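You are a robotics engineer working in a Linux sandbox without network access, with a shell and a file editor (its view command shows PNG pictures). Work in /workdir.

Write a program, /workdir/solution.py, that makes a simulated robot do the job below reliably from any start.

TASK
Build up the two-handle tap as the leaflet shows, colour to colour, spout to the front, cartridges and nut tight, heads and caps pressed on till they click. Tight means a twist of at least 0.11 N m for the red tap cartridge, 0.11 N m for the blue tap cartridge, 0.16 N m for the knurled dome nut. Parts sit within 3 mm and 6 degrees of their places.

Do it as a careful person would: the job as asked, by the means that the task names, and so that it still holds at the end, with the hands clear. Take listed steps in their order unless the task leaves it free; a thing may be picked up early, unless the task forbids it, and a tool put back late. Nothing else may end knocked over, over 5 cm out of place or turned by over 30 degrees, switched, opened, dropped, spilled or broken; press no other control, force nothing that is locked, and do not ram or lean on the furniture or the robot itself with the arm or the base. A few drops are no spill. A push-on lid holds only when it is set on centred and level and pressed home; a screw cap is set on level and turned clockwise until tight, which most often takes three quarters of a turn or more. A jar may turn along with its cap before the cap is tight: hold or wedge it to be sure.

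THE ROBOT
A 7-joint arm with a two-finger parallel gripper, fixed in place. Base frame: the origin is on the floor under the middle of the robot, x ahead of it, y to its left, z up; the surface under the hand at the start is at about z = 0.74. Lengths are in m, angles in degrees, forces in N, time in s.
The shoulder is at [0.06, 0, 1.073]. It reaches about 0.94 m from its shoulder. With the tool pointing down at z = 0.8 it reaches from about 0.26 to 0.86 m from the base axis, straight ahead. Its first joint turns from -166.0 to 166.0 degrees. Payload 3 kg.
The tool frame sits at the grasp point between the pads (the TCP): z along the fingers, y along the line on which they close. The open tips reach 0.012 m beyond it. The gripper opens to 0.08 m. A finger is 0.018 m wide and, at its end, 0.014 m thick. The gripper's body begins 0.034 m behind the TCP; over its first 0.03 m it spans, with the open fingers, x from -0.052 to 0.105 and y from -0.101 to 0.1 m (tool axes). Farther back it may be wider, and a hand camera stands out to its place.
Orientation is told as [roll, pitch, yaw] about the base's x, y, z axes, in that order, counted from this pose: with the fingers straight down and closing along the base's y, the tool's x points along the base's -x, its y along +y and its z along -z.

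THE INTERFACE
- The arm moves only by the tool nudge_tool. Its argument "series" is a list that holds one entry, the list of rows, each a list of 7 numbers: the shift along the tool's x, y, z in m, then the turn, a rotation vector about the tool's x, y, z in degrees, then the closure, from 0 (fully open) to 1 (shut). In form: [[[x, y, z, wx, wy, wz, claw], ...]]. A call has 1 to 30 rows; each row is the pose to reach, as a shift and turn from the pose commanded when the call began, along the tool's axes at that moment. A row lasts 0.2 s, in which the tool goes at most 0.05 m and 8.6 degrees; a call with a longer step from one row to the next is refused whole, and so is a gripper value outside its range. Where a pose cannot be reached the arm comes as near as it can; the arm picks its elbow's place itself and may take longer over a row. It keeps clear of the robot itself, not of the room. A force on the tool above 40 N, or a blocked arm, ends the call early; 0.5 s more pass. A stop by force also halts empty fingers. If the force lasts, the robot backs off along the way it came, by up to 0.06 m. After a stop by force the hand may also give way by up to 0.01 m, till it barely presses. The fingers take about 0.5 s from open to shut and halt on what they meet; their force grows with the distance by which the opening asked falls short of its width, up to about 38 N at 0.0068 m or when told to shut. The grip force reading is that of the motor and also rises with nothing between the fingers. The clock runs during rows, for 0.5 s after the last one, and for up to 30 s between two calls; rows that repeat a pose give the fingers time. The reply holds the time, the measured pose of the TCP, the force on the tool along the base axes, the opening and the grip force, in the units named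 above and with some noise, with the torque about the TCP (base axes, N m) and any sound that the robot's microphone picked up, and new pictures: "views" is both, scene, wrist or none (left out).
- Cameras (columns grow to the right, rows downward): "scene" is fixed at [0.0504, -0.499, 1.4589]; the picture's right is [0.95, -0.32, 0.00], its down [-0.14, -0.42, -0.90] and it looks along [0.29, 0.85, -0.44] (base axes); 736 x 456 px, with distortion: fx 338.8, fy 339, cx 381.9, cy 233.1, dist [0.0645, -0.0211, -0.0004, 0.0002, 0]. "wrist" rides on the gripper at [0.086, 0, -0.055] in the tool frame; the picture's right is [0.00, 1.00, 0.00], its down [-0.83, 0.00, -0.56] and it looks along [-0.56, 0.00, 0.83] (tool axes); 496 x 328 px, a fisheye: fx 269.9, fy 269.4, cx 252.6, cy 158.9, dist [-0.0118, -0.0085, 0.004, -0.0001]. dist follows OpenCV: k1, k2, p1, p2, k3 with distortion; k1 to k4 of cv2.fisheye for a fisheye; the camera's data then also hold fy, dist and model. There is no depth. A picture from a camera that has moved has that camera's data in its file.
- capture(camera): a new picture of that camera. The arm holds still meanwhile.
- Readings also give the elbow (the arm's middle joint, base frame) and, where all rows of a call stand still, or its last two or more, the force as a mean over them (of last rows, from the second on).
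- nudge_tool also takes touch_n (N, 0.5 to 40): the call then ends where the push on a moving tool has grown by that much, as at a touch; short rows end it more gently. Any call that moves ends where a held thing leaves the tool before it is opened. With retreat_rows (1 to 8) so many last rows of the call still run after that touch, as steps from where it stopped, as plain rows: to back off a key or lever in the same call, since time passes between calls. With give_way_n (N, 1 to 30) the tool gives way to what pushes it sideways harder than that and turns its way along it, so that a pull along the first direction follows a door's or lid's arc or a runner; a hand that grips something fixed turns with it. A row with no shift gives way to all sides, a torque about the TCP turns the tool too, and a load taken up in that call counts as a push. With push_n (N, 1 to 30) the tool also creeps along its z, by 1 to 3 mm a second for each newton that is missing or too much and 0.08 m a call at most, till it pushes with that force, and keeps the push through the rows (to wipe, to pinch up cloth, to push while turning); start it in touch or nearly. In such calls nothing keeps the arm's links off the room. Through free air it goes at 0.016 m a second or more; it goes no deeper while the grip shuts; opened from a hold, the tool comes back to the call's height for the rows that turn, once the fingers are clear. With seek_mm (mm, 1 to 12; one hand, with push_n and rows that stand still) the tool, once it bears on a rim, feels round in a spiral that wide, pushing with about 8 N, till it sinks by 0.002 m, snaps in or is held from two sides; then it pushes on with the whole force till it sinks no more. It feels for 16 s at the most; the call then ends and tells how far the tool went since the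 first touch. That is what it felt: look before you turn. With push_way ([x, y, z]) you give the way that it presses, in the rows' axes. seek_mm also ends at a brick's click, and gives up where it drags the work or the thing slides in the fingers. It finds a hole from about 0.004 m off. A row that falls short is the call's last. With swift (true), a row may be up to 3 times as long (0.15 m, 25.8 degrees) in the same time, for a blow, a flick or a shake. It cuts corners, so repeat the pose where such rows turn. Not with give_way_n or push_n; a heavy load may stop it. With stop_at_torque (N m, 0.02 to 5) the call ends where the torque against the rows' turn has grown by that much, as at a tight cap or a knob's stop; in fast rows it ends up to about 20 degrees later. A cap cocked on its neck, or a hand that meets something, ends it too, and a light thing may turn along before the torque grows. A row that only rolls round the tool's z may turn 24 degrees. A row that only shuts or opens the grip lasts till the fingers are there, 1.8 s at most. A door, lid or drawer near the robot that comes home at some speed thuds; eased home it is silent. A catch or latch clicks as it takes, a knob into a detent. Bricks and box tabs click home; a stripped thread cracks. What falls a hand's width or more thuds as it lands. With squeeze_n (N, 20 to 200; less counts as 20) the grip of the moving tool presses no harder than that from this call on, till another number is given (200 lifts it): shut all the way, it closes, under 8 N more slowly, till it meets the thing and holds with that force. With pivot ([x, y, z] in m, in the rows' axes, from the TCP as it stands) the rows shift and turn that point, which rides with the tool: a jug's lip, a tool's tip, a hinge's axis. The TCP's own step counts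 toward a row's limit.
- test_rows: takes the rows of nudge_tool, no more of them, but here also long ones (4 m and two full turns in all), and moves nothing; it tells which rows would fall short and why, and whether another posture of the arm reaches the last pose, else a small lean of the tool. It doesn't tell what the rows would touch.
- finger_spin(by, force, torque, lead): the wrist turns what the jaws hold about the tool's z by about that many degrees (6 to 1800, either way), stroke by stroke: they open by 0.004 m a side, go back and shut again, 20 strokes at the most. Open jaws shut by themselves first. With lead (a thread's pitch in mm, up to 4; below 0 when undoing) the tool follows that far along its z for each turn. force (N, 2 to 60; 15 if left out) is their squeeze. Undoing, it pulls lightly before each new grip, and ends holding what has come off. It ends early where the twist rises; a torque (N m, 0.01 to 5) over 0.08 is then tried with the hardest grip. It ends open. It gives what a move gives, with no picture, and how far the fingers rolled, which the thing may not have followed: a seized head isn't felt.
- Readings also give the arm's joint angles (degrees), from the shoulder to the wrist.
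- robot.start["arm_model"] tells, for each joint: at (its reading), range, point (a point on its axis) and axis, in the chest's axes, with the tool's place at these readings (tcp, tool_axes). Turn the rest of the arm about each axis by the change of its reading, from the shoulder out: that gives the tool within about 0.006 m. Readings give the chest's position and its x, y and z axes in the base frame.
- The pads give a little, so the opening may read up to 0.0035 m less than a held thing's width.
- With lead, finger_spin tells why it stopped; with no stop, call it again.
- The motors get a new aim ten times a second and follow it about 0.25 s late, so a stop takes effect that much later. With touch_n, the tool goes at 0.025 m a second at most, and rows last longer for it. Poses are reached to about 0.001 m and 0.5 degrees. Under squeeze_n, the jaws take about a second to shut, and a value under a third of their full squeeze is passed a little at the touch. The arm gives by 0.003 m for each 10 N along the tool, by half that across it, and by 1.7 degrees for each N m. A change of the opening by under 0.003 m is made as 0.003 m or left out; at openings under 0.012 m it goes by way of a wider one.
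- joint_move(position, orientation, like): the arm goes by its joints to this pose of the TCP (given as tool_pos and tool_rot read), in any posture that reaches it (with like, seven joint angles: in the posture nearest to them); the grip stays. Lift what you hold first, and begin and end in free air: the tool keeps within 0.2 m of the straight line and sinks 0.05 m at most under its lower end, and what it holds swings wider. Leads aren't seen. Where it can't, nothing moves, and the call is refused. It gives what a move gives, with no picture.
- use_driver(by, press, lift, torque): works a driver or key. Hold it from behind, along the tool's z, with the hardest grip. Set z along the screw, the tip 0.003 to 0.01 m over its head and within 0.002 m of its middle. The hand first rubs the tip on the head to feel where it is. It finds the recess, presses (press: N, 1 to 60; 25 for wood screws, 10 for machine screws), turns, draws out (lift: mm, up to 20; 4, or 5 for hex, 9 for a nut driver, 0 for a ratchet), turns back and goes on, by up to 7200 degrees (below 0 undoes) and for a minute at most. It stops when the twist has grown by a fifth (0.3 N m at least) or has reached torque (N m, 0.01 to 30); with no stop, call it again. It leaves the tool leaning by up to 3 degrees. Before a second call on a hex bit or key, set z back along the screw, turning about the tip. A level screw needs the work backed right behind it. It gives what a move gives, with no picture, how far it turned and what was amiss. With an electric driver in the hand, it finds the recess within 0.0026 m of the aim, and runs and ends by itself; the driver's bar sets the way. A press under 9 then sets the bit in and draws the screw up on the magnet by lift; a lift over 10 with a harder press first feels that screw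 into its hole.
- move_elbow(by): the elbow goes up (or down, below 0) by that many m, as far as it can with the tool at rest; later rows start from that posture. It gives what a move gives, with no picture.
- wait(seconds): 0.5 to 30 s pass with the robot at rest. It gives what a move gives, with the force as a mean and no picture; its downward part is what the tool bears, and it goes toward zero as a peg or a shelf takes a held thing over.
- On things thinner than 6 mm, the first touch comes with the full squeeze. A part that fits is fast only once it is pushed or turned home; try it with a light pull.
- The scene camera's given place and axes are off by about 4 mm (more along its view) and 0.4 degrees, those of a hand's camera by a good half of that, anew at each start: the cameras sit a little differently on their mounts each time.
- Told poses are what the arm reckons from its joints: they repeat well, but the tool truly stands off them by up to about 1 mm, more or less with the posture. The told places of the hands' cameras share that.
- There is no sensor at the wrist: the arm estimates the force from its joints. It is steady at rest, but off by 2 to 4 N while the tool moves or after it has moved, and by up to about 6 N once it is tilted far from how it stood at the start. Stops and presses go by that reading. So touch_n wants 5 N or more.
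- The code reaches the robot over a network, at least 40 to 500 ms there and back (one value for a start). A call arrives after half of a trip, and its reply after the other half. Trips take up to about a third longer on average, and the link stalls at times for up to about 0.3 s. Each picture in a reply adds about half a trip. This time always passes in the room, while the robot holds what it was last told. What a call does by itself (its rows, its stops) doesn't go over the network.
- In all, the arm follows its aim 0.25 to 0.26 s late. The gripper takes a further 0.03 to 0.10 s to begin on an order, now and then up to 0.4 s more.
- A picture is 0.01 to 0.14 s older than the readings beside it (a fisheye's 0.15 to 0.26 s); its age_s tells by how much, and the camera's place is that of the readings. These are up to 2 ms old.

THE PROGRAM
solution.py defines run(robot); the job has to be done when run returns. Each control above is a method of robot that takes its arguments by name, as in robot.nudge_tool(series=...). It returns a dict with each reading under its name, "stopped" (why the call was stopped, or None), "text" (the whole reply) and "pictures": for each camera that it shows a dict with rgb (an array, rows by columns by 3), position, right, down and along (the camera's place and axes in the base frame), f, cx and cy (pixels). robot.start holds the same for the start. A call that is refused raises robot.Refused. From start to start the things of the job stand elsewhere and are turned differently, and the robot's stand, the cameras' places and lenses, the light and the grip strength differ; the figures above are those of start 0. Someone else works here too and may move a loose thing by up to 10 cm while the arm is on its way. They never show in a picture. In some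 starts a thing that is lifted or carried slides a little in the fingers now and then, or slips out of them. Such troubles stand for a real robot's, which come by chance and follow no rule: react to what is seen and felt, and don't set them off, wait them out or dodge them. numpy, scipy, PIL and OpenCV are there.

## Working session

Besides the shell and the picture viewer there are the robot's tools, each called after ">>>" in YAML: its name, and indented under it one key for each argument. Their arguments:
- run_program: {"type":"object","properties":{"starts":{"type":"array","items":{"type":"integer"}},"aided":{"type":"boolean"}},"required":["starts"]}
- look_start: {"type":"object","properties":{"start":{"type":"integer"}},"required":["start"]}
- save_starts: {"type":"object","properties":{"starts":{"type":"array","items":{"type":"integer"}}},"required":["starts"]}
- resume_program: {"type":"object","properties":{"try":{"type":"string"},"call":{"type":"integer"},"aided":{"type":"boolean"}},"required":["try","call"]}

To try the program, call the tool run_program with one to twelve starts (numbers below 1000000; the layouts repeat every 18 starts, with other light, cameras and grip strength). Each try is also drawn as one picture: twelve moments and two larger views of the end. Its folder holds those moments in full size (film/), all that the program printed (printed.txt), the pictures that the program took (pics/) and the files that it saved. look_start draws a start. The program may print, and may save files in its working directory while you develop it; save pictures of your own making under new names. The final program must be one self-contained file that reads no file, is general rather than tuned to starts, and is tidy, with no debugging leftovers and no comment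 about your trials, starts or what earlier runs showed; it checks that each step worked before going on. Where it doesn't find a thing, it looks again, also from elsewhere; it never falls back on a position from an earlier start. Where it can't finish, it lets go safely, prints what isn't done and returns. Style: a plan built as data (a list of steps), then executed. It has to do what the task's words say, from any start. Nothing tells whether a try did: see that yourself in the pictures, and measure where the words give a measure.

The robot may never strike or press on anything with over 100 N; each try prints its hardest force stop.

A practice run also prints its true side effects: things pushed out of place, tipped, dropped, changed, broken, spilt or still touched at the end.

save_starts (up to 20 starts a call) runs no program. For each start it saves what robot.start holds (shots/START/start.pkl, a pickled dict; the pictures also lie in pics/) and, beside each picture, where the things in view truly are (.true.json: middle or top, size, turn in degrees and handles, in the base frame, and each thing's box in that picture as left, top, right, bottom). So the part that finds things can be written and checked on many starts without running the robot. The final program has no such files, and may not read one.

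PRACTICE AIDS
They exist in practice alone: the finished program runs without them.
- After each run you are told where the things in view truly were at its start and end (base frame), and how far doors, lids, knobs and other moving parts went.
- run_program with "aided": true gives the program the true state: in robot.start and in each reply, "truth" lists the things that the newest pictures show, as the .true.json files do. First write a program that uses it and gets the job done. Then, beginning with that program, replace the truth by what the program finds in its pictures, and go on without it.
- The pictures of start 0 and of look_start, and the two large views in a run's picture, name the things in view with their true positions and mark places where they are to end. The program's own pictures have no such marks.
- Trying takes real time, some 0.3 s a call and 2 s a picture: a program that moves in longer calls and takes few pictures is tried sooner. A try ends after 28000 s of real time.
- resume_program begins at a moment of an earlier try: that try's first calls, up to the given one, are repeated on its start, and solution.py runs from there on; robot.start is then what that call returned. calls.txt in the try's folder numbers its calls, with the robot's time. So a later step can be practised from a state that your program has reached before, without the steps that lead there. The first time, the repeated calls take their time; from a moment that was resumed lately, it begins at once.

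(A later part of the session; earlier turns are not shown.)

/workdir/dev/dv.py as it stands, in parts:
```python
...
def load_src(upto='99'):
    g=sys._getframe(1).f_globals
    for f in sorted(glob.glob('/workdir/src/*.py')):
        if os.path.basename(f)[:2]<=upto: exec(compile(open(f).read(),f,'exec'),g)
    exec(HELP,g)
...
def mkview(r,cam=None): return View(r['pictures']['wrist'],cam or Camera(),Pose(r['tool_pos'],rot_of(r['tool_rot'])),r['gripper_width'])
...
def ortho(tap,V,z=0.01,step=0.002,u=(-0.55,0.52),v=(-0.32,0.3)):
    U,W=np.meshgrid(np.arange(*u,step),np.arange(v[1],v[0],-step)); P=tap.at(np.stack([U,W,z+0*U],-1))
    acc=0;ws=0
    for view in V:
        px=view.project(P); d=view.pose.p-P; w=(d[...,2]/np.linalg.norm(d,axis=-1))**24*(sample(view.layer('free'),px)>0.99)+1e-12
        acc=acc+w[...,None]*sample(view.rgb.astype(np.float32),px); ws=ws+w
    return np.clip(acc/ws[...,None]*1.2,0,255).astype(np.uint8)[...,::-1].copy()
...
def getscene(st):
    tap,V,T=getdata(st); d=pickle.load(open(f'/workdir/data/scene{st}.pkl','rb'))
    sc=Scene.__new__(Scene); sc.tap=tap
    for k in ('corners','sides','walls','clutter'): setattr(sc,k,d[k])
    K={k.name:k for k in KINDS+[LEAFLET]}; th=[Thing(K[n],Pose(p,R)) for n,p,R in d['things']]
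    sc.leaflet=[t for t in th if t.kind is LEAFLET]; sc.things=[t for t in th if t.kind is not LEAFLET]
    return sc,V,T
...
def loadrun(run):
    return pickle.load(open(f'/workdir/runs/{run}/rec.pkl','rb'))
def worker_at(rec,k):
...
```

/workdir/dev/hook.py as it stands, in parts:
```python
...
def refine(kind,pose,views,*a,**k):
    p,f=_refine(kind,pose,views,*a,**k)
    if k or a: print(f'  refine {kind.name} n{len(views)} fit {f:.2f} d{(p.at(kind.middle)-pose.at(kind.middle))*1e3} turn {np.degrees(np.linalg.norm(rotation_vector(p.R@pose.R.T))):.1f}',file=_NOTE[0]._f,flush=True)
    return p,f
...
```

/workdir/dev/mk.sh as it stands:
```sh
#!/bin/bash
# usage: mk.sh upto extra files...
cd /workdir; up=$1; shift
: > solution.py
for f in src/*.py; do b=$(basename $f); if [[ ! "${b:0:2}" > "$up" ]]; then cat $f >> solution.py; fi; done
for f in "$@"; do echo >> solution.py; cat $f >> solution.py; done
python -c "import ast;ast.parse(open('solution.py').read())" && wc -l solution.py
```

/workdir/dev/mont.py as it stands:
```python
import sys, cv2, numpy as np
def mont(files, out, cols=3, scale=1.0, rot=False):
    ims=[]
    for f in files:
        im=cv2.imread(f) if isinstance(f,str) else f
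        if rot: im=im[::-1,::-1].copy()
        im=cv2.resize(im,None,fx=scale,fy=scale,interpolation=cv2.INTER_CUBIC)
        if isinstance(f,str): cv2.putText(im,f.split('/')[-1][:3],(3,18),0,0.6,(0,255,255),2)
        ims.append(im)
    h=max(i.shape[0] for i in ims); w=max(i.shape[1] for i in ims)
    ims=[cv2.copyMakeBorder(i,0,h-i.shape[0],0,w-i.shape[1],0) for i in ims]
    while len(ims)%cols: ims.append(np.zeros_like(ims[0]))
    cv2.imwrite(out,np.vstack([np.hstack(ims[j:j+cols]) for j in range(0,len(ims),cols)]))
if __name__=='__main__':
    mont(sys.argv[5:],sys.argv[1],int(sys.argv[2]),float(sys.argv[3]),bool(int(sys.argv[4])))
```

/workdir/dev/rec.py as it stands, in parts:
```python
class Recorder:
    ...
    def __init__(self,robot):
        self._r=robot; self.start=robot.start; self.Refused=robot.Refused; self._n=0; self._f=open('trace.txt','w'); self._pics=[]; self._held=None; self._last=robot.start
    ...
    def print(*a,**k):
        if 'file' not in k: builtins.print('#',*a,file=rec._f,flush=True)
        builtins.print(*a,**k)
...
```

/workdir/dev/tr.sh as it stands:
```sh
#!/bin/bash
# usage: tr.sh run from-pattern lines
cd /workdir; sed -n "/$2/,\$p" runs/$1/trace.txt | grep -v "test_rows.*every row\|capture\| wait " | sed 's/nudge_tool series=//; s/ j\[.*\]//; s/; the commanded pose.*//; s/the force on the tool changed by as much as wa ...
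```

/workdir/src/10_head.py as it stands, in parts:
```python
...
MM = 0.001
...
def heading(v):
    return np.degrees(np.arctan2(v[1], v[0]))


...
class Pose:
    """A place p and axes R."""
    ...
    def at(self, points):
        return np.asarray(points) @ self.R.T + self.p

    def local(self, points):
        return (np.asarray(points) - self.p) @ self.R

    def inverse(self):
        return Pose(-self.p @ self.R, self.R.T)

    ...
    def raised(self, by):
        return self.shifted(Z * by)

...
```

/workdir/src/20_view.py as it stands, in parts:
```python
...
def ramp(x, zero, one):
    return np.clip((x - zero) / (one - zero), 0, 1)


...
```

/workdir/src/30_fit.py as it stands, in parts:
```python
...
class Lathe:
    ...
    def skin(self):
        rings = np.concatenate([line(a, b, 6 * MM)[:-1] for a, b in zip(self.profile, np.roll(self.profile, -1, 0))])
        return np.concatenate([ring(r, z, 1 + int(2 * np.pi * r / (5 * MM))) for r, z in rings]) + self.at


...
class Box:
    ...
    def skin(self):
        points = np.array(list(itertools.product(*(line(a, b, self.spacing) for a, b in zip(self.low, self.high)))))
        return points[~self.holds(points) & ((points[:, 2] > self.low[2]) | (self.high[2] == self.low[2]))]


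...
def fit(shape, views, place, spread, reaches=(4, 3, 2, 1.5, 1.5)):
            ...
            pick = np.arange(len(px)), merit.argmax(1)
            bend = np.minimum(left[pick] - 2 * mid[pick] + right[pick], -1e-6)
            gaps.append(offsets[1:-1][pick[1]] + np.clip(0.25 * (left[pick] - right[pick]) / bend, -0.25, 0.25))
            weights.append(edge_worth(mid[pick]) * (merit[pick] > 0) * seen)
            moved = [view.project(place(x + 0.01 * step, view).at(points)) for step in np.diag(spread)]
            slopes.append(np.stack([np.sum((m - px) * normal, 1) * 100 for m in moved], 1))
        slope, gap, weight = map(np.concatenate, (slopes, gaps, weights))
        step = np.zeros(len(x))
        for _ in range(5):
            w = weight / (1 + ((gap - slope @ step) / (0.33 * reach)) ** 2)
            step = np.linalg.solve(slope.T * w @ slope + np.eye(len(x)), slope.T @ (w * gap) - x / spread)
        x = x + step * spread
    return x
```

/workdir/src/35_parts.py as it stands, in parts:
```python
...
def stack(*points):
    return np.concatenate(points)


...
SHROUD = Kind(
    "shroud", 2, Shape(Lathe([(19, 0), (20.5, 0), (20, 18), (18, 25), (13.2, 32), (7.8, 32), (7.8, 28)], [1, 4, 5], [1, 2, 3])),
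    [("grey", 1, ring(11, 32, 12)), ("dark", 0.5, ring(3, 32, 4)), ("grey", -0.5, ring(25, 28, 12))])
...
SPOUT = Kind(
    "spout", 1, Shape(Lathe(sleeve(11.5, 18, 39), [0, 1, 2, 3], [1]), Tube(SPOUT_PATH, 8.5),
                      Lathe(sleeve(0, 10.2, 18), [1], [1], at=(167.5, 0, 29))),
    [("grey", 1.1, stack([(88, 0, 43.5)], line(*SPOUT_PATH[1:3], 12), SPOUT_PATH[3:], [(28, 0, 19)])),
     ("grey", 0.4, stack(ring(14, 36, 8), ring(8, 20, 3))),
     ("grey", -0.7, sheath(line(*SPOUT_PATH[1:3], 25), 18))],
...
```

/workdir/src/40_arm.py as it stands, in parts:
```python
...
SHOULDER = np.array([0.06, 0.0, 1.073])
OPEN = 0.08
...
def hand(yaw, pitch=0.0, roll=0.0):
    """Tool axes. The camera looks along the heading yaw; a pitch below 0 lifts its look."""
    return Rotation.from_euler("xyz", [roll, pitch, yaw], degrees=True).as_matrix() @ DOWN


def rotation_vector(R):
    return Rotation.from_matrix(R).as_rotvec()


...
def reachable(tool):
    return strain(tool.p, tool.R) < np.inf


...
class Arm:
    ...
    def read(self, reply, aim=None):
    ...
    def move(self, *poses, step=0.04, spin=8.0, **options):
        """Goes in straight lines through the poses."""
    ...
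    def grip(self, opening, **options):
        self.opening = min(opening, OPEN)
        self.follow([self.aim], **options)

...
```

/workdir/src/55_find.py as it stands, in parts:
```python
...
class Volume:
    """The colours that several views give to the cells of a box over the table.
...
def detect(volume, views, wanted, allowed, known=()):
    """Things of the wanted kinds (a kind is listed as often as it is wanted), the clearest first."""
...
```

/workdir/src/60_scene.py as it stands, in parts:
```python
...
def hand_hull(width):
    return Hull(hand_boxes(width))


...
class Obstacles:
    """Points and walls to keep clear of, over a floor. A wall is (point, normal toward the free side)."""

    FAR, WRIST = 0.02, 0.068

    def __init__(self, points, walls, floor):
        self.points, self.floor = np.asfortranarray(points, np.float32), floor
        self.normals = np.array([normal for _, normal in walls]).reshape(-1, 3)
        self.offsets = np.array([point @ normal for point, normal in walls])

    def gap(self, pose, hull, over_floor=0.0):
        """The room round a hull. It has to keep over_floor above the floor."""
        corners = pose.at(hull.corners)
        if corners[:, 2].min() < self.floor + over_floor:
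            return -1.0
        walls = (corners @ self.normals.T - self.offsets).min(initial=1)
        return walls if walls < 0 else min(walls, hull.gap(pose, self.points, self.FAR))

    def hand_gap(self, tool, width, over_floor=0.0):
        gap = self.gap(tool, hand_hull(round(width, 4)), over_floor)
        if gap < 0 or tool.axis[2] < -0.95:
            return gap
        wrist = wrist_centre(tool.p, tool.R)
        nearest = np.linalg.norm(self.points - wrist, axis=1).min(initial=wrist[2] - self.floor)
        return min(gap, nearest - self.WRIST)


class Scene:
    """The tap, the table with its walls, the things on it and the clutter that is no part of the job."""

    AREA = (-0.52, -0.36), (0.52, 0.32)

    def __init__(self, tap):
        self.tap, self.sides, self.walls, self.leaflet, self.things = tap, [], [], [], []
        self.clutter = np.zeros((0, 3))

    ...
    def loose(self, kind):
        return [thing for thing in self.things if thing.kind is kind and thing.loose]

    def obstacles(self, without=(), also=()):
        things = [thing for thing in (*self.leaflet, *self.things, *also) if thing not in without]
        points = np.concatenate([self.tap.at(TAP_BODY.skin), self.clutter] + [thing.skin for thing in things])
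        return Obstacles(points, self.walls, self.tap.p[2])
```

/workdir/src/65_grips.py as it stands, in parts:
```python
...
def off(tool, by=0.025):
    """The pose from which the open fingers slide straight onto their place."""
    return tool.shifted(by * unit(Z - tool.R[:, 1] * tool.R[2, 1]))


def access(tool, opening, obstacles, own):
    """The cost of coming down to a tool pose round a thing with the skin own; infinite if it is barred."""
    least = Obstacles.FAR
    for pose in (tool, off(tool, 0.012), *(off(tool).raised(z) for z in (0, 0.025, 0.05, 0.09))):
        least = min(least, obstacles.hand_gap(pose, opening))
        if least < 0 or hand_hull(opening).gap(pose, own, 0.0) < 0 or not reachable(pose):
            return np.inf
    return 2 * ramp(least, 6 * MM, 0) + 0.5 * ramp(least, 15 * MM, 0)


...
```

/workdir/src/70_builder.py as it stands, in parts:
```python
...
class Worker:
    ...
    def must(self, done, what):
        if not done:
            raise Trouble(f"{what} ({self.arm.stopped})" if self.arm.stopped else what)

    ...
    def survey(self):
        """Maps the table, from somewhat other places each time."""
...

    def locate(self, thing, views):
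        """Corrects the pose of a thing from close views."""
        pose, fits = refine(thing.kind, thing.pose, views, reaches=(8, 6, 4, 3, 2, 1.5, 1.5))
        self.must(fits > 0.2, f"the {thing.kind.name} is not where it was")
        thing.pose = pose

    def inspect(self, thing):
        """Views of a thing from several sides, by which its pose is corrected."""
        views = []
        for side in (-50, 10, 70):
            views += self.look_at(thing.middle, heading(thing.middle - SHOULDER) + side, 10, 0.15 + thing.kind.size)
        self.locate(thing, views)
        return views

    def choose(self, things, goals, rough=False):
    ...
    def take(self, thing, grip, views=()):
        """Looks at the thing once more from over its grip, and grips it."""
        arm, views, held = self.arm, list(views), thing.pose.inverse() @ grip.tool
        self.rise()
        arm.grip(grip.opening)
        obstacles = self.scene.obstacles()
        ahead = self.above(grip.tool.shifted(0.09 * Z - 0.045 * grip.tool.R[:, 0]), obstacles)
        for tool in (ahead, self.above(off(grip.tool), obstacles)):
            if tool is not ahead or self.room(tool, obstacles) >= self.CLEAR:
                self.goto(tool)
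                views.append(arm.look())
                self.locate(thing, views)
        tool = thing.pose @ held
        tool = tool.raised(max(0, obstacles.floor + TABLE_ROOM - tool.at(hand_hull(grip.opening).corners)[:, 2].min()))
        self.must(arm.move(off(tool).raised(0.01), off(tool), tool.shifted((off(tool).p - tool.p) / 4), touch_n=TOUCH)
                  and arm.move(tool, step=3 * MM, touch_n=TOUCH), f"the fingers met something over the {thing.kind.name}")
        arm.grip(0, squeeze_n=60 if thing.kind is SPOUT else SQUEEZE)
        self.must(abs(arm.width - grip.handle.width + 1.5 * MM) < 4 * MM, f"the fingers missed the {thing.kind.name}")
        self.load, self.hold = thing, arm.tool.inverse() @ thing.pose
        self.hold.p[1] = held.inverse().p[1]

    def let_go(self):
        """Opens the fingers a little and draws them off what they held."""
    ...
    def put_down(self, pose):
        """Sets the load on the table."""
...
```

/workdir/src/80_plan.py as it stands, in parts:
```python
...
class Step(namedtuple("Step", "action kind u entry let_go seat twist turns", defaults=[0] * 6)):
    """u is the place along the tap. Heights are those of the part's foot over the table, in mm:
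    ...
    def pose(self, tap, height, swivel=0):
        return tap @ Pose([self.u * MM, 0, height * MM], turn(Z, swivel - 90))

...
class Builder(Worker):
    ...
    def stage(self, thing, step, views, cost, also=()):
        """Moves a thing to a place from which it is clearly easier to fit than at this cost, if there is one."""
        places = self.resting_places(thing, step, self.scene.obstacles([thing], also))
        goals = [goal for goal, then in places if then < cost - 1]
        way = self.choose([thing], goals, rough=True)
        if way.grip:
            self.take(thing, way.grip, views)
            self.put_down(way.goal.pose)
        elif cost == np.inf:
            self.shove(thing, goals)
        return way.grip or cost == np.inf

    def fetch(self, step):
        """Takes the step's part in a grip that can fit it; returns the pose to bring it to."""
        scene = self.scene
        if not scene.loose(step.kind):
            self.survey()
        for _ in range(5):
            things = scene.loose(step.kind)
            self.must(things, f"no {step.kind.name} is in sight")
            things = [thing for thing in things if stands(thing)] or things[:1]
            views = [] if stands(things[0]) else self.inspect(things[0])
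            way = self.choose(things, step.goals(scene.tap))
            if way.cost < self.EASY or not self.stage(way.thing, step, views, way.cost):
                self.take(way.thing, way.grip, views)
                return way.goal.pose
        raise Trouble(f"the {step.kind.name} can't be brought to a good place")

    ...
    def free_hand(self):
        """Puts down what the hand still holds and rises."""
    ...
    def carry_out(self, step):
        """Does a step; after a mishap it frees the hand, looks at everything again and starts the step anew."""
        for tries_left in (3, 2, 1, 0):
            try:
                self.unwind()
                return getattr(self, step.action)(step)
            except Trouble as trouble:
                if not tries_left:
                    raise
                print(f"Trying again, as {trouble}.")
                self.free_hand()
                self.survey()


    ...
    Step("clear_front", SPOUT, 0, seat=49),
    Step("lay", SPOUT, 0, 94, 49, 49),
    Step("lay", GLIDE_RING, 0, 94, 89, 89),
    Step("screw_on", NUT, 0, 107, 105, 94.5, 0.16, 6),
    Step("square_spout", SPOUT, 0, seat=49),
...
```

```bash
cd /workdir; dev/tr.sh 035_start8 ">> screw_on dome" 22; echo; dev/tr.sh 035_start5 ">> screw_on red" 75 | grep -v "views=wrist" | cut -c1-170
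```

```text
# >> screw_on dome nut@0 [818s]
# >> insert dome nut@0  [818s]
# >> take dome nut grip(c0.9 w36 lean0 roll0)  [819s]
464 1rows claw0.42 t688.8 p[0.3498, 0.626, 0.8675] r[-0.4, 0.0, 90.3] F[-0.3, -0.1, -2.1] Tz-0.14 w0.0459
466 16rows claw0.42 t692.7 p[0.3756, 0.4776, 0.895] r[0.0, 0.1, -176.6] F[0.5, -0.3, 0.1] Tz0.0 w0.0459 
467 1rows claw0.42 views=wrist t693.5 p[0.3756, 0.4776, 0.895] r[0.1, 0.1, -176.7] F[0.4, -0.3, 0.1] Tz0.0 w0.0459 pic 55
  refine dome nut n1 fit 0.58 d[-0.55 -0.14  0.  ] turn 0.0
469 2rows claw0.42 t694.8 p[0.4206, 0.481, 0.8399] r[0.1, 0.0, -176.7] F[-0.8, -0.4, 1.1] Tz-0.1 w0.0459 
470 1rows claw0.42 views=wrist t695.6 p[0.4204, 0.4805, 0.8396] r[0.1, 0.1, -176.7] F[-0.7, 0.4, 0.3] Tz-0.13 w0.0459 pic 56
  refine dome nut n2 fit 0.55 d[ 0.09 -0.02  0.  ] turn 0.0
471 6rows claw0.42 touch_n=8 t699.0 p[0.4197, 0.4806, 0.7879] r[0.1, -0.1, -176.6] F[0.5, -1.3, 0.9] Tz0.17 w0.0459 stopped in row 5: touch
# Trying again, as the fingers met something over the dome nut (stopped in row 5: touch
# >> free_hand [831s]
# >> let_go [831s]
472 1rows claw0.33 t699.8 p[0.4196, 0.4805, 0.7877] r[0.1, -0.3, -176.6] F[0.0, -0.9, 1.3] Tz0.15 w0.0536
473 1rows claw0.33 touch_n=16 t701.4 p[0.4197, 0.4805, 0.8115] r[0.1, -0.1, -176.6] F[-0.2, 0.5, -2.3] Tz-0.01 w0.0536 
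474 1rows claw0.33 touch_n=20.0 t703.2 p[0.4196, 0.4804, 0.8425] r[0.1, -0.1, -176.6] F[1.2, -0.5, -0.8] Tz-0.14 w0.0536 
# >> survey [837s]
475 1rows claw0.00 t704.2 p[0.4197, 0.4804, 0.8425] r[0.1, -0.1, -176.7] F[1.3, -0.4, -1.0] Tz-0.14 w0.0795
# >> unwind [838s]
478 20rows claw0.00 t709.0 p[0.523, 0.5235, 0.9928] r[0.0, 4.8, 33.8] F[0.9, 0.1, -1.0] Tz-0.08 w0.0795 
479 1rows claw0.00 views=wrist t709.8 p[0.523, 0.5235, 0.9925] r[0.0, 4.8, 34.0] F[0.5, -0.1, -1.1] Tz-0.14 w0.0795 pic 57

# >> screw_on red cartridge@-90 [322s]
# >> insert red cartridge@-90  [322s]
# >> inspect red cartridge [322s]
179 12rows claw1.00 t290.9 p[0.4909, 0.3502, 0.844] r[-0.2, 10.0, -10.7] F[1.5, 3.0, 0.6] Tz0.04 w0.0 
183 9rows claw1.00 t295.2 p[0.4907, 0.352, 0.8441] r[0.0, 10.2, 49.4] F[1.3, 1.4, 0.3] Tz0.05 w0.0 
187 9rows claw1.00 t299.7 p[0.4898, 0.3519, 0.844] r[-0.1, 10.1, 109.5] F[0.5, 1.9, 0.8] Tz-0.08 w0.0 
  refine red cartridge n3 fit 0.58 d[0.21 0.01 0.  ] turn 0.5
# >> stage red cartridge red cartridge@-90   [334s]
# >> shove red cartridge  [343s]
190 1rows claw1.00 t325.8 p[0.4898, 0.352, 0.8439] r[-0.1, 10.1, 109.3] F[0.5, 1.9, 0.9] Tz-0.06 w0.0
192 2rows claw1.00 t327.4 p[0.4442, 0.3411, 0.8245] r[-0.3, 10.1, 114.8] F[0.7, 0.1, 1.6] Tz-0.02 w0.0 
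193 2rows claw1.00 touch_n=8 t331.0 p[0.4438, 0.3408, 0.754] r[-0.2, 10.1, 114.7] F[1.1, 0.2, -0.3] Tz-0.12 w0.0 
194 8rows claw1.00 touch_n=8 t333.6 p[0.4658, 0.3529, 0.7548] r[-0.2, 10.0, 114.7] F[-1.5, 2.8, -0.2] Tz0.01 w0.0 stopped in row 8: touch
195 1rows claw1.00 touch_n=8 t334.7 p[0.4637, 0.35, 0.7543] r[-0.2, 10.1, 114.7] F[1.0, 1.8, -0.5] Tz0.03 w0.0 
# >> inspect red cartridge [380s]
197 2rows claw1.00 touch_n=20.0 t338.6 p[0.4639, 0.3505, 0.824] r[-0.1, 10.0, 114.7] F[2.3, 0.9, 0.9] Tz0.08 w0.0 
199 17rows claw1.00 t343.1 p[0.5117, 0.3598, 0.8437] r[-0.2, 10.4, -11.2] F[1.9, 0.3, -0.5] Tz0.02 w0.0 
202 1rows claw1.00 touch_n=20.0 t345.8 p[0.5117, 0.3594, 0.8539] r[-0.1, 10.4, -10.9] F[0.5, 1.5, 0.3] Tz0.01 w0.0 
204 9rows claw1.00 t348.7 p[0.5114, 0.3598, 0.845] r[0.1, 10.2, 48.8] F[1.2, 0.5, 0.4] Tz-0.07 w0.0 
208 9rows claw1.00 t353.1 p[0.5096, 0.361, 0.8451] r[-0.1, 10.2, 108.7] F[0.8, 0.2, 0.7] Tz-0.08 w0.0 
  refine red cartridge n3 fit 0.32 d[-4.14  3.87  0.  ] turn 6.2
# >> stage red cartridge red cartridge@-90   [397s]
# >> take red cartridge grip(c2.5 w14 lean2 roll-0)  [413s]
211 1rows claw0.70 t365.3 p[0.5095, 0.3611, 0.845] r[-0.1, 10.2, 108.5] F[0.7, 0.4, 0.6] Tz-0.07 w0.0241
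213 9rows claw0.70 t368.2 p[0.5507, 0.4066, 0.8506] r[0.0, 1.8, 43.8] F[1.7, 1.2, 0.8] Tz0.1 w0.0241 
  refine red cartridge n4 fit 0.44 d[-3.47  3.83  0.  ] turn 10.5
216 2rows claw0.70 t371.0 p[0.5185, 0.3759, 0.818] r[-0.1, 1.7, 44.1] F[3.4, 0.3, 0.7] Tz0.04 w0.0241 
  refine red cartridge n5 fit 0.61 d[-2.68  2.7   0.  ] turn 11.4
218 7rows claw0.70 touch_n=8 t376.0 p[0.5062, 0.3856, 0.7589] r[-0.1, 2.2, 65.7] F[0.9, -0.6, 0.7] Tz-0.02 w0.0241 
219 3rows claw0.70 touch_n=8 t377.5 p[0.5072, 0.3857, 0.7576] r[-0.6, 2.0, 65.8] F[0.5, 0.2, 1.9] Tz-0.07 w0.0241 stopped in row 3: touch
# Trying again, as the fingers met something over the red cartridge (stopped in row 3: touch
# >> free_hand [425s]
# >> let_go [425s]
220 1rows claw0.60 t378.5 p[0.5065, 0.3854, 0.7581] r[0.1, 2.0, 66.0] F[-1.1, -1.5, 1.3] Tz-0.28 w0.0318
221 1rows claw0.60 touch_n=16 t380.3 p[0.5072, 0.3858, 0.7827] r[0.3, 2.1, 66.3] F[2.3, 0.7, -0.2] Tz0.03 w0.0318 
222 2rows claw0.60 touch_n=20.0 t382.7 p[0.5073, 0.3856, 0.8229] r[0.3, 2.1, 66.3] F[-0.1, 1.5, -0.4] Tz0.08 w0.0318 
# >> survey [430s]
223 1rows claw0.00 t383.9 p[0.5072, 0.3857, 0.8228] r[0.3, 2.1, 66.3] F[0.0, 1.5, -0.4] Tz0.08 w0.0799
# >> unwind [431s]
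226 11rows claw0.00 t387.6 p[0.6334, 0.035, 0.99] r[0.1, 5.0, -11.3] F[0.8, 2.1, 0.0] Tz0.07 w0.0799 
230 8rows claw0.00 t391.8 p[0.6572, -0.0471, 0.991] r[0.1, 5.0, 44.5] F[2.0, -0.2, -0.2] Tz-0.06 w0.0799 
234 6rows claw0.00 t395.6 p[0.6683, -0.0062, 0.9772] r[0.1, 28.3, 14.0] F[2.3, 2.7, 0.6] Tz0.06 w0.0799 
238 8rows claw0.00 t399.8 p[0.4641, 0.1126, 0.9785] r[-0.3, 24.8, 59.0] F[0.6, 2.3, -0.6] Tz0.1 w0.0799 
242 6rows claw0.00 t403.8 p[0.3091, 0.2682, 0.979] r[-0.1, 24.9, 58.9] F[2.2, 2.5, -1.0] Tz-0.08 w0.0799 
246 9rows claw0.00 t408.2 p[0.3028, 0.3507, 1.004] r[0.3, 14.8, 119.0] F[1.5, 0.7, -1.4] Tz-0.04 w0.0799 
250 4rows claw0.00 t411.6 p[0.4116, 0.4466, 1.0285] r[0.2, 12.0, 93.9] F[1.3, 0.9, -1.2] Tz-0.01 w0.0799 
254 7rows claw0.00 t415.6 p[0.4126, 0.482, 1.0373] r[-0.1, 21.7, 48.8] F[2.0, 2.3, 0.3] Tz0.03 w0.0799 
258 7rows claw0.00 t419.8 p[0.2492, 0.3938, 1.0172] r[0.0, 10.2, 3.9] F[2.3, 1.4, 0.9] Tz0.07 w0.0799 
262 8rows claw0.00 t424.1 p[0.3766, 0.1215, 0.9993] r[0.1, -0.2, 59.2] F[0.1, 0.5, -0.6] Tz-0.09 w0.0799 
266 5rows claw0.00 t427.7 p[0.541, 0.1601, 0.9327] r[0.0, 0.1, 59.0] F[0.7, 2.1, 0.0] Tz0.02 w0.0799 
# >> unwind [483s]
269 4rows claw0.00 t439.1 p[0.5176, 0.201, 1.0734] r[-0.2, -0.2, 48.7] F[1.2, 1.9, 0.6] Tz0.1 w0.0799 
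270 joint_move position=[0.517655351356876, 0.20137422718297096, 1.073] orientation=[0, 0, np.float64(48.750110453000254)] like=[np.float64(23.750110453000254), 0, 0, 125
# >> unwind [491s]
# >> screw_on red cartridge@-90 [491s]
# >> insert red cartridge@-90  [491s]
```

```bash
cd /workdir; cat > dev/z5.py <<'E'
from dv import *; load_src()
rec=loadrun('035_start4'); D=rec['dump']
k=[i for i,e in enumerate(D) if e[0]=='/survey'][-1]; w=worker_at(rec,k); sc=w.scene; e=D[k]
V=[mkview(r,w.arm.camera) for _,r in rec['pics'][e[2]-11:e[2]]]
im=ortho(sc.tap,V,z=0.0,v=(-0.32,0.36))
def px(p):
    q=sc.tap.local(p); return np.stack([(q[...,0]+0.55)/0.002,(0.36-q[...,1])/0.002],-1).astype(int)
for p in px(sc.clutter): im[np.clip(p[1],0,im.shape[0]-1),np.clip(p[0],0,im.shape[1]-1)]=(0,0,255)
for t in sc.things+sc.leaflet:
    for p in px(t.skin[::3]): im[np.clip(p[1],0,im.shape[0]-1),np.clip(p[0],0,im.shape[1]-1)]=(0,255,0)
cv2.polylines(im,[px(sc.corners)],True,(255,0,255))
im=cv2.resize(im,None,fx=1.6,fy=1.6)
a=V[6].rgb[:,:,::-1]; b=cv2.resize(rec['start']['pictures']['scene']['rgb'][:,:,::-1],(496,307))
side=np.zeros((max(im.shape[0],635),496,3),np.uint8); side[:328]=a; side[328:635]=b
im=np.pad(im,((0,side.shape[0]-im.shape[0]),(0,0),(0,0)))
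cv2.imwrite('m.png',np.hstack([im,side]))
th=sc.loose(SHROUD); print([sc.tap.local(t.pose.p) for t in th],sc.tap.local(sc.corners), np.linalg.norm((th[0].pose.p-SHOULDER)[:2]))
E
cd dev; OMP_NUM_THREADS=1 python z5.py
```

```text
[array([-0.26,  0.24,  0.  ])] [[-0.52 -0.27  0.  ]
 [ 0.44 -0.27  0.  ]
 [ 0.44  0.27  0.  ]
 [-0.52  0.27  0.  ]] 0.7663648570252705
```

View /workdir/dev/m.png

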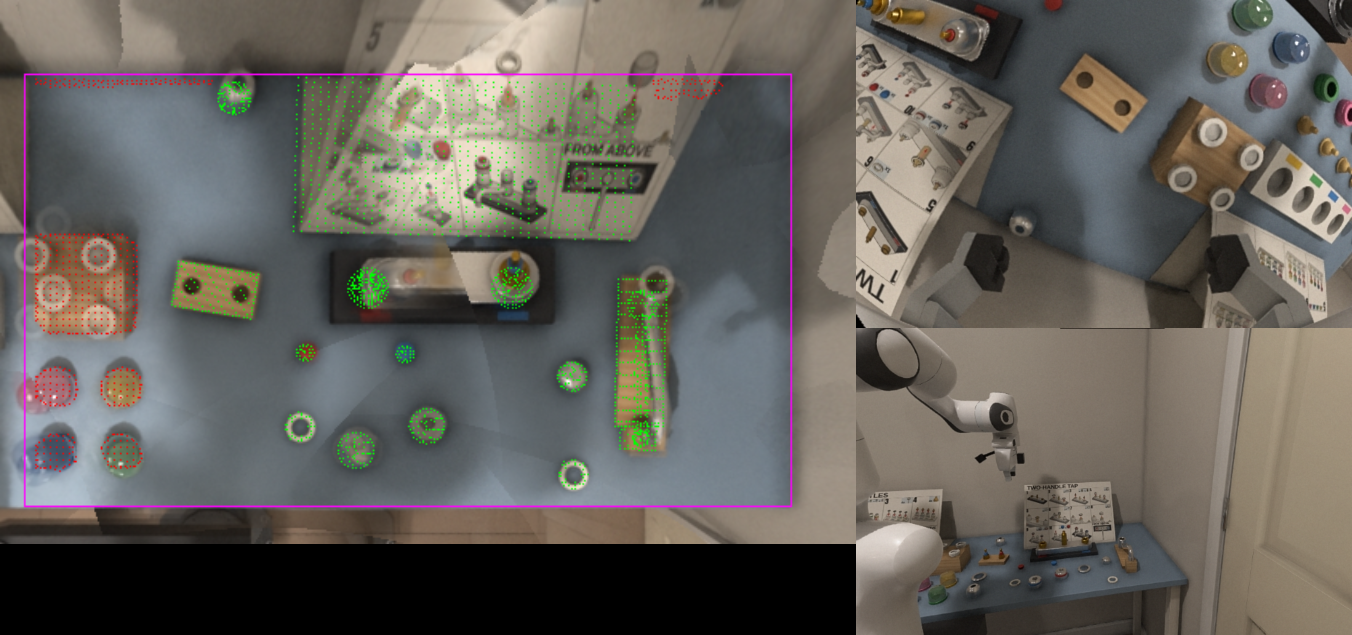

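```bash
cd /workdir; cat > dev/z6.py <<'E'
from dv import *; load_src()
rec=loadrun('035_start4'); D=rec['dump']
k=[i for i,e in enumerate(D) if e[0]=='/survey'][-1]; w=worker_at(rec,k); sc=w.scene
th=sc.loose(SHROUD)[0]; ob=sc.obstacles([th]); h0=heading(sc.tap.R[:,1])
for name,width,z in (('grip',0.048,0.022),('shut on top',0.0,0.042)):
  for roll in (0,10,20,30,40):
    best=[]
    for yaw in range(-180,180,10):
        for pitch in range(-70,71,5):
            for r in {roll,-roll}:
                t=Pose(th.pose.p+z*Z,hand(h0+yaw,pitch,r))
                if reachable(t): best.append((round(ob.hand_gap(t,width)*1e3),yaw,pitch,r))
    print(name,roll,sorted(best)[::-1][:4])
E
cd dev; OMP_NUM_THREADS=1 python z6.py
```

```text
grip 0 [(4, 0, -30, 0), (4, 0, -35, 0), (0, 10, -30, 0), (0, 10, -35, 0)]
grip 10 [(2, 170, 50, -10), (0, 160, 50, -10), (0, 10, -30, -10), (-1, -10, -25, 10)]
grip 20 [(-1000, 170, 60, 20), (-1000, 170, 55, 20), (-1000, 170, 50, 20), (-1000, 170, 45, 20)]
grip 30 [(-1000, 170, 65, 30), (-1000, 170, 60, 30), (-1000, 170, 55, 30), (-1000, 170, 50, 30)]
grip 40 [(-1000, 170, 65, 40), (-1000, 170, 60, 40), (-1000, 170, 55, 40), (-1000, 170, 50, 40)]
shut on top 0 [(7, 10, -45, 0), (6, 10, -40, 0), (5, 10, -35, 0), (1, 10, -30, 0)]
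shut on top 10 [(5, 20, -40, -10), (2, 170, 50, -10), (2, 20, -35, -10), (1, 0, -40, 10)]
shut on top 20 [(5, 160, 50, -20), (2, 30, -40, -20), (2, -20, -40, 20), (0, 30, -35, -20)]
shut on top 30 [(2, 10, -40, -30), (1, 40, -40, -30), (0, 150, 45, -30), (0, 130, 45, -30)]
shut on top 40 [(-1000, 170, 65, 40), (-1000, 170, 60, 40), (-1000, 170, 55, 40), (-1000, 170, 50, 40)]
```

```bash
cd /workdir; cat > dev/sub.py <<'E'
def sub(f,a,b,n=1):
    f='/workdir/src/'+[x for x in __import__('os').listdir('/workdir/src') if x.startswith(f)][0]
    s=open(f).read(); assert s.count(a)>=1,(f,a); open(f,'w').write(s.replace(a,b) if n==0 else s.replace(a,b,n))
E
cd dev; python - <<'E'
from sub import sub
sub('60','''    """Points and walls to keep clear of, over a floor. A wall is (point, normal toward the free side)."""''','''    """Points and walls to keep clear of, over a floor. A wall is (point, normal toward the free side).

    mishaps are tool poses at which something went wrong.
    """''')
sub('60','''    def __init__(self, points, walls, floor):
        self.points, self.floor = np.asfortranarray(points, np.float32), floor''','''    def __init__(self, points, walls, floor, mishaps):
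        self.points, self.floor, self.mishaps = np.asfortranarray(points, np.float32), floor, mishaps''')
sub('60','''        return min(gap, nearest - self.WRIST)
''','''        return min(gap, nearest - self.WRIST)

    def qualms(self, tool):
        """The cost of doing again what went wrong before."""
        return sum(3 * ramp(np.degrees(np.linalg.norm(rotation_vector(tool.R @ other.R.T))), 50, 15)
                   for other in self.mishaps if np.linalg.norm((tool.p - other.p)[:2]) < 0.015)
''')
sub('60','''self.tap, self.sides, self.walls, self.leaflet, self.things = tap, [], [], [], []''','''self.tap, self.sides, self.walls, self.leaflet, self.things, self.mishaps = tap, [], [], [], [], []''')
sub('60','self.walls, self.tap.p[2])','self.walls, self.tap.p[2], self.mishaps)')
sub('65','''ramp(least, 15 * MM, 0)
''','''ramp(least, 15 * MM, 0) + obstacles.qualms(tool)
''')
sub('70','''        self.locate(thing, views)
        return views
''','''        tap, reach = self.scene.tap, thing.kind.size + 0.04
        middle = tap.local(thing.middle)[:2]
        volume = Volume(views, tap, middle - reach, middle + reach)
        others = [other for other in self.scene.things if other is not thing]
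        found = detect(volume, views, [thing.kind], np.ones(volume.shape[:2], bool), others)
        self.locate(thing, views, [other.pose for other in found])
        return views
''')
sub('70','''    def locate(self, thing, views):
        """Corrects the pose of a thing from close views."""
        pose, fits = refine(thing.kind, thing.pose, views, reaches=(8, 6, 4, 3, 2, 1.5, 1.5))
''','''    def locate(self, thing, views, guesses=()):
        """Corrects the pose of a thing from close views."""
        pose, fits = max((refine(thing.kind, guess, views, reaches=(8, 6, 4, 3, 2, 1.5, 1.5))
                          for guess in (thing.pose, *guesses)), key=lambda result: result[1])
''')
sub('70','''        """Looks at the thing once more from over its grip, and grips it."""''','''        """Looks at the thing once more from over its grip, and grips it, unless the grip turns out to be barred."""''')
sub('70','''        self.must(arm.move(off(tool).raised(0.01), off''','''        if (np.abs(tool.at(hand_hull(OPEN).corners) - grip.tool.at(hand_hull(OPEN).corners)).max() > 4 * MM
                and access(tool, grip.opening, self.scene.obstacles([thing]), thing.skin) == np.inf):
            return False
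        self.must(arm.move(off(tool).raised(0.01), off''')
sub('70','''        self.hold.p[1] = held.inverse().p[1]
''','''        self.hold.p[1] = held.inverse().p[1]
        return True
''')
sub('80','''            self.take(thing, way.grip, views)
            self.put_down(way.goal.pose)
''','''            if self.take(thing, way.grip, views):
                self.put_down(way.goal.pose)
''')
sub('80','''        for _ in range(5):
            things''','''        for _ in range(7):
            things''')
sub('80','''                self.take(way.thing, way.grip, views)
                return way.goal.pose
''','''                if self.take(way.thing, way.grip, views):
                    return way.goal.pose
''')
sub('80','''                self.free_hand()
                self.survey()
''','''                self.scene.mishaps.append(self.arm.tool)
                self.free_hand()
                self.survey()
''')
sub('80','''    Step("lay", SPOUT, 0, 94, 49, 49),
''','''    Step("lay", SPOUT, 0, 94, 49, 49),
    Step("square_spout", SPOUT, 0, seat=49),
''')
sub('70','''f"{what} ({self.arm.stopped})" if self.arm.stopped else what''','what')
E
cd ..; sed -i 's/sc=Scene.__new__(Scene); sc.tap=tap/sc=Scene(tap)/' dev/dv.py; dev/mk.sh 99 dev/hook.py dev/rec.py
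```

```text
1852 solution.py
```

>>> run_program:
  starts: [0,1,2,3]
  aided: true

```text
start 0: the program ran to its end; ended at 806 s after 663 calls; force stops 0; side effects: none; picture: runs/036_start0/film.png
truly, at the start (base frame, m): base ring middle [0.293, 0.201, 0.744], turned -57.0 degrees; valve shroud middle [0.327, 0.34, 0.756], turned -67.0 degrees; base ring middle [0.243, 0.266, 0.744], turned 96.0 degrees; valve shroud middle [0.418, 0.266, 0.756], turned -172.0 degrees; glide ring middle [0.578, -0.02, 0.742], turned -141.0 degrees; glide ring middle [0.563, 0.048, 0.742], turned -69.0 degrees; swivel spout middle [0.861, -0.102, 0.755], turned 70.0 degrees; red tap cartridge middle [0.481, 0.353, 0.77], turned -45.0 degrees; red tap head middle [0.502, 0.0, 0.754], turned -24.0 degrees; red index cap middle [0.489, 0.189, 0.747], turned -21.0 degrees; blue tap cartridge middle [0.438, 0.396, 0.77], turned -45.0 degrees; blue tap head middle [0.407, 0.152, 0.754], turned -53.0 degrees; blue index cap middle [0.502, 0.122, 0.747], turned -17.0 degrees; knurled dome nut middle [0.707, 0.014, 0.752], turned -36.0 degrees; spout rest middle [0.767, -0.035, 0.763], turned -42.0 degrees
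truly, at the end (base frame, m): base ring middle [0.555, 0.258, 0.788], turned -56.0 degrees; valve shroud middle [0.555, 0.259, 0.808], turned -126.0 degrees; base ring middle [0.683, 0.13, 0.788], turned 6.0 degrees; valve shroud middle [0.445, 0.241, 0.756], turned 59.0 degrees; glide ring middle [0.578, -0.02, 0.742], turned -141.0 degrees; glide ring middle [0.563, 0.048, 0.742], turned -69.0 degrees; swivel spout middle [0.861, -0.102, 0.755], turned 70.0 degrees; red tap cartridge middle [0.555, 0.258, 0.813], turned -28.0 degrees; red tap head middle [0.502, 0.0, 0.754], turned -24.0 degrees; red index cap middle [0.489, 0.189, 0.747], turned -21.0 degrees; blue tap cartridge middle [0.682, 0.131, 0.813], turned -142.0 degrees; blue tap head middle [0.407, 0.152, 0.754], turned -53.0 degrees; blue index cap middle [0.502, 0.122, 0.747], turned -17.0 degrees; knurled dome nut middle [0.707, 0.014, 0.752], turned -36.0 degrees; tap leaflet middle [0.72, 0.327, 0.873], turned -46.0 degrees; valve block middle [0.46, 0.375, 0.748], turned -45.0 degrees
  brass base ring 0.0
  brass base ring 0.0
  test blue cartridge 21.3/0.12 21.0/0.01 20.7/-0.07 20.4/-0.02 19.8/-0.15 18.9/-0.23 18.6/0.15 18.9/0.22 19.8/0.27
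  proud blue cartridge 0.7 [ 0.8 -0.1  2.4] 0
  test red cartridge 19.8/0.19 20.4/0.32
  proud red cartridge 0.5 [ 0.7 -0.4  3.8] 0
Trying again, as the hand could not rise.
  brass shroud 0.0
Trying again, as no shroud is in sight.
Trying again, as no shroud is in sight.
Trying again, as no shroud is in sight.
Giving up, as no shroud is in sight. Not done:
  lay: shroud
  lay: glide ring
  clear front: spout
  lay: spout
  square spout: spout
  lay: glide ring
  screw on: dome nut
  square spout: spout
  click on: red head
  click on: blue head
  click on: red cap
  click on: blue cap

start 1: the program ran to its end; ended at 947 s after 754 calls; force stops 0; side effects: none; picture: runs/036_start1/film.png
truly, at the start (base frame, m): base ring middle [0.228, 0.499, 0.744], turned 1.0 degrees; valve shroud middle [0.222, 0.399, 0.756], turned 61.0 degrees; base ring middle [0.05, 0.739, 0.744], turned -108.0 degrees; valve shroud middle [0.09, 0.546, 0.756], turned 175.0 degrees; glide ring middle [0.584, 0.437, 0.742], turned -93.0 degrees; glide ring middle [0.375, 0.543, 0.742], turned -93.0 degrees; swivel spout middle [0.685, 0.555, 0.794], turned -18.0 degrees; red tap cartridge middle [0.192, 0.617, 0.77], turned -4.0 degrees; red tap head middle [0.457, 0.419, 0.754], turned -40.0 degrees; red index cap middle [0.294, 0.546, 0.747], turned -22.0 degrees; blue tap cartridge middle [0.132, 0.621, 0.77], turned -4.0 degrees; blue tap head middle [0.313, 0.437, 0.754], turned -8.0 degrees; blue index cap middle [0.491, 0.541, 0.747], turned -2.0 degrees; knurled dome nut middle [0.594, 0.512, 0.752], turned 97.0 degrees; vent tube middle [-0.007, 0.592, 0.784], turned 0.0 degrees; vent tube middle [-0.073, 0.592, 0.784], turned 0.0 degrees
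truly, at the end (base frame, m): base ring middle [0.31, 0.626, 0.788], turned 31.0 degrees; valve shroud middle [0.22, 0.501, 0.756], turned -113.0 degrees; base ring middle [0.49, 0.625, 0.788], turned -148.0 degrees; valve shroud middle [0.31, 0.625, 0.808], turned 66.0 degrees; glide ring middle [0.584, 0.437, 0.742], turned -93.0 degrees; glide ring middle [0.375, 0.543, 0.742], turned -93.0 degrees; swivel spout middle [0.685, 0.555, 0.794], turned -18.0 degrees; red tap cartridge middle [0.31, 0.625, 0.813], turned 14.0 degrees; red tap head middle [0.457, 0.419, 0.754], turned -40.0 degrees; red index cap middle [0.328, 0.53, 0.747], turned -9.0 degrees; blue tap cartridge middle [0.49, 0.625, 0.813], turned -89.0 degrees; blue tap head middle [0.313, 0.437, 0.754], turned -8.0 degrees; blue index cap middle [0.491, 0.541, 0.747], turned -2.0 degrees; knurled dome nut middle [0.594, 0.512, 0.752], turned 97.0 degrees; valve block middle [0.161, 0.62, 0.748], turned -3.0 degrees; green teat cover middle [0.0, 0.42, 0.762], turned 0.0 degrees
  brass base ring 0.1
  brass base ring 0.0
  test blue cartridge 20.9/0.13 20.4/0.02 19.7/0.02 19.0/0.08 18.6/0.27 19.0/0.33 19.9/0.33
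  proud blue cartridge 0.3 [ 1.  -0.6  0.7] 0
  test red cartridge 20.0/0.12 20.4/0.34 20.9/0.28
  proud red cartridge 0.2 [0.3 0.6 0.2] 0
Trying again, as the hand was stopped in flight.
Trying again, as the hand met something on its way down.
  brass shroud 0.0
Trying again, as the hand met something on its way down.
Trying again, as the hand was stopped in flight.
  SLID valve shroud call 567 [-27.55 -25.82  11.81] 180 w 0.0
  SLID valve shroud call 568 [-27.26 -25.47  -0.99] 180 w 0.0
Trying again, as the hand could not rise.
  SLID valve shroud call 632 [ 5.73  0.38 69.71] 180 w 0.0
  SLID valve shroud call 635 [-33.87  -3.53  11.89] 180 w 0.0
  SLID valve shroud call 636 [-33.47  -3.22  -1.5 ] 180 w 0.0
Giving up, as the hand met something on its way down. Not done:
  lay: shroud
  lay: glide ring
  clear front: spout
  lay: spout
  square spout: spout
  lay: glide ring
  screw on: dome nut
  square spout: spout
  click on: red head
  click on: blue head
  click on: red cap
  click on: blue cap

start 2: the program ran to its end; ended at 1592 s after 944 calls; force stops 0; side effects: none; picture: runs/036_start2/film.png
truly, at the start (base frame, m): base ring middle [0.024, 0.403, 0.744], turned -63.0 degrees; valve shroud middle [0.062, 0.485, 0.756], turned -15.0 degrees; base ring middle [0.068, 0.587, 0.744], turned -74.0 degrees; valve shroud middle [-0.013, 0.553, 0.756], turned 121.0 degrees; glide ring middle [0.415, 0.448, 0.742], turned -93.0 degrees; glide ring middle [0.242, 0.501, 0.742], turned 89.0 degrees; swivel spout middle [0.599, 0.603, 0.775], turned 25.0 degrees; red tap cartridge middle [0.144, 0.633, 0.75], turned 62.0 degrees; red tap head middle [0.272, 0.43, 0.754], turned -24.0 degrees; red index cap middle [0.158, 0.53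, 0.747], turned 22.0 degrees; blue tap cartridge middle [-0.011, 0.665, 0.77], turned 5.0 degrees; blue tap head middle [0.132, 0.404, 0.754], turned 34.0 degrees; blue index cap middle [0.298, 0.49, 0.747], turned 16.0 degrees; knurled dome nut middle [0.473, 0.514, 0.752], turned -17.0 degrees; tap leaflet middle [0.313, 0.785, 0.873], turned 0.0 degrees; valve block middle [0.019, 0.667, 0.748], turned 5.0 degrees
truly, at the end (base frame, m): base ring middle [0.21, 0.625, 0.788], turned -63.0 degrees; valve shroud middle [0.21, 0.626, 0.808], turned -15.0 degrees; base ring middle [0.39, 0.625, 0.788], turned -164.0 degrees; valve shroud middle [0.389, 0.625, 0.808], turned 11.0 degrees; glide ring middle [0.3, 0.625, 0.787], turned -84.0 degrees; glide ring middle [0.3, 0.625, 0.832], turned 2.0 degrees; swivel spout middle [0.299, 0.545, 0.828], turned 0.0 degrees; red tap head middle [0.21, 0.625, 0.84], turned -53.0 degrees; red index cap middle [0.21, 0.625, 0.855], turned 32.0 degrees; blue tap head middle [0.39, 0.625, 0.84], turned 24.0 degrees; blue index cap middle [0.39, 0.625, 0.855], turned -4.0 degrees; knurled dome nut middle [0.3, 0.625, 0.846], turned -63.0 degrees; tap leaflet middle [0.313, 0.785, 0.873], turned 0.0 degrees; valve block middle [0.019, 0.667, 0.748], turned 5.0 degrees
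  brass base ring 0.03
  brass base ring 0.0
  test blue cartridge 21.4/0.17 20.9/0.20 20.7/0.07 20.0/-0.04 19.3/-0.07 18.6/-0.22 18.6/0.45 19.1/0.60
  proud blue cartridge 0.6 [-0.6  1.6  1.6] 0
Trying again, as there is no free way.
  test red cartridge 18.6/0.17 18.6/0.53 19.6/0.43
  proud red cartridge 0.4 [0.5 1.1 2.2] 0
  brass shroud 0.0
  brass shroud 0.0
  brass glide ring 0.0
Trying again, as the spout can't be brought to a good place.
  brass spout 0.0
  brass glide ring 0.0
  SLID knurled dome nut call 761 [-0.66  0.27 -1.31] 4 w 0.0357
  SLID knurled dome nut call 762 [-0.12  0.39 -1.11] -1 w 0.0354
  test dome nut 35.4/0.32 35.7/0.37 35.7/0.43 35.2/0.16 34.7/0.15 34.7/0.61 35.4/0.44
  proud dome nut 0.6 [-1.  -0.2  0.6] 0
  proud red head 0.0 [-0.7 -1.5  5.1] 1
  proud blue head -0.1 [-1.2 -4.7 23.4] 2
  proud red cap 0.6 [-0.3 -4.1  5. ] 3
  proud blue cap 0.5 [-0.9 -2.1  5.1] 4
The tap is built up.

start 3: the program ran to its end; ended at 1189 s after 704 calls; force stops 0; side effects: none; picture: runs/036_start3/film.png
truly, at the start (base frame, m): base ring middle [0.379, 0.54, 0.744], turned 1.0 degrees; valve shroud middle [0.185, 0.508, 0.756], turned -49.0 degrees; base ring middle [0.213, 0.597, 0.744], turned -166.0 degrees; valve shroud middle [0.283, 0.516, 0.756], turned 123.0 degrees; glide ring middle [0.532, 0.372, 0.742], turned 162.0 degrees; glide ring middle [0.58, 0.283, 0.742], turned -115.0 degrees; swivel spout middle [0.783, 0.308, 0.794], turned -46.0 degrees; red tap cartridge middle [0.39, 0.641, 0.77], turned -47.0 degrees; red tap head middle [0.357, 0.341, 0.754], turned -34.0 degrees; red index cap middle [0.41, 0.451, 0.747], turned -97.0 degrees; blue tap cartridge middle [0.349, 0.685, 0.77], turned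 -47.0 degrees; blue tap head middle [0.309, 0.434, 0.754], turned -49.0 degrees; blue index cap middle [0.384, 0.41, 0.747], turned 53.0 degrees; knurled dome nut middle [0.684, 0.324, 0.752], turned -25.0 degrees
truly, at the end (base frame, m): base ring middle [0.485, 0.541, 0.788], turned 41.0 degrees; valve shroud middle [0.612, 0.414, 0.808], turned -79.0 degrees; base ring middle [0.612, 0.414, 0.788], turned 159.0 degrees; valve shroud middle [0.485, 0.542, 0.808], turned 102.0 degrees; glide ring middle [0.548, 0.477, 0.832], turned 166.0 degrees; swivel spout middle [0.492, 0.42, 0.828], turned -45.0 degrees; red tap head middle [0.485, 0.541, 0.84], turned -4.0 degrees; red index cap middle [0.485, 0.541, 0.855], turned -102.0 degrees; blue tap head middle [0.612, 0.414, 0.84], turned -79.0 degrees; blue index cap middle [0.612, 0.414, 0.855], turned -1.0 degrees; knurled dome nut middle [0.548, 0.477, 0.846], turned -68.0 degrees; tap leaflet middle [0.654, 0.602, 0.873], turned -44.0 degrees
  brass base ring 0.0
  brass base ring 0.0
  test blue cartridge 20.5/0.33 20.9/0.28 21.1/0.28
  proud blue cartridge 0.4 [-1.5 -0.2  1.6] 0
  test red cartridge 20.3/0.42 20.9/0.44
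  proud red cartridge 0.3 [-0.5 -2.1  1.4] 0
  brass shroud 0.0
  brass shroud 0.0
  brass glide ring 0.0
  SLID swivel spout call 411 [-1.46  3.51  2.03] 2 w 0.0347
  SLID swivel spout call 412 [-0.62  3.03 -0.43] 0 w 0.0347
  brass spout 0.0
Trying again, as the fingers missed the glide ring.
  brass glide ring 0.0
  test dome nut 34.9/0.17 34.7/0.61 35.3/0.64
  proud dome nut 0.5 [0.3 1.6 2.3] 0
  proud red head -0.1 [-1.4 -1.6  4.2] 1
  SLID blue tap head call 637 [ -1.11  -0.65 -16.27] -1 w 0.0425
  proud blue head -0.2 [-8.  -7.  23.7] 2
  proud red cap 0.3 [-0.4 -1.6  6.4] 3
  proud blue cap 0.3 [-1.4 -1.4  4.4] 4
The tap is built up.
```

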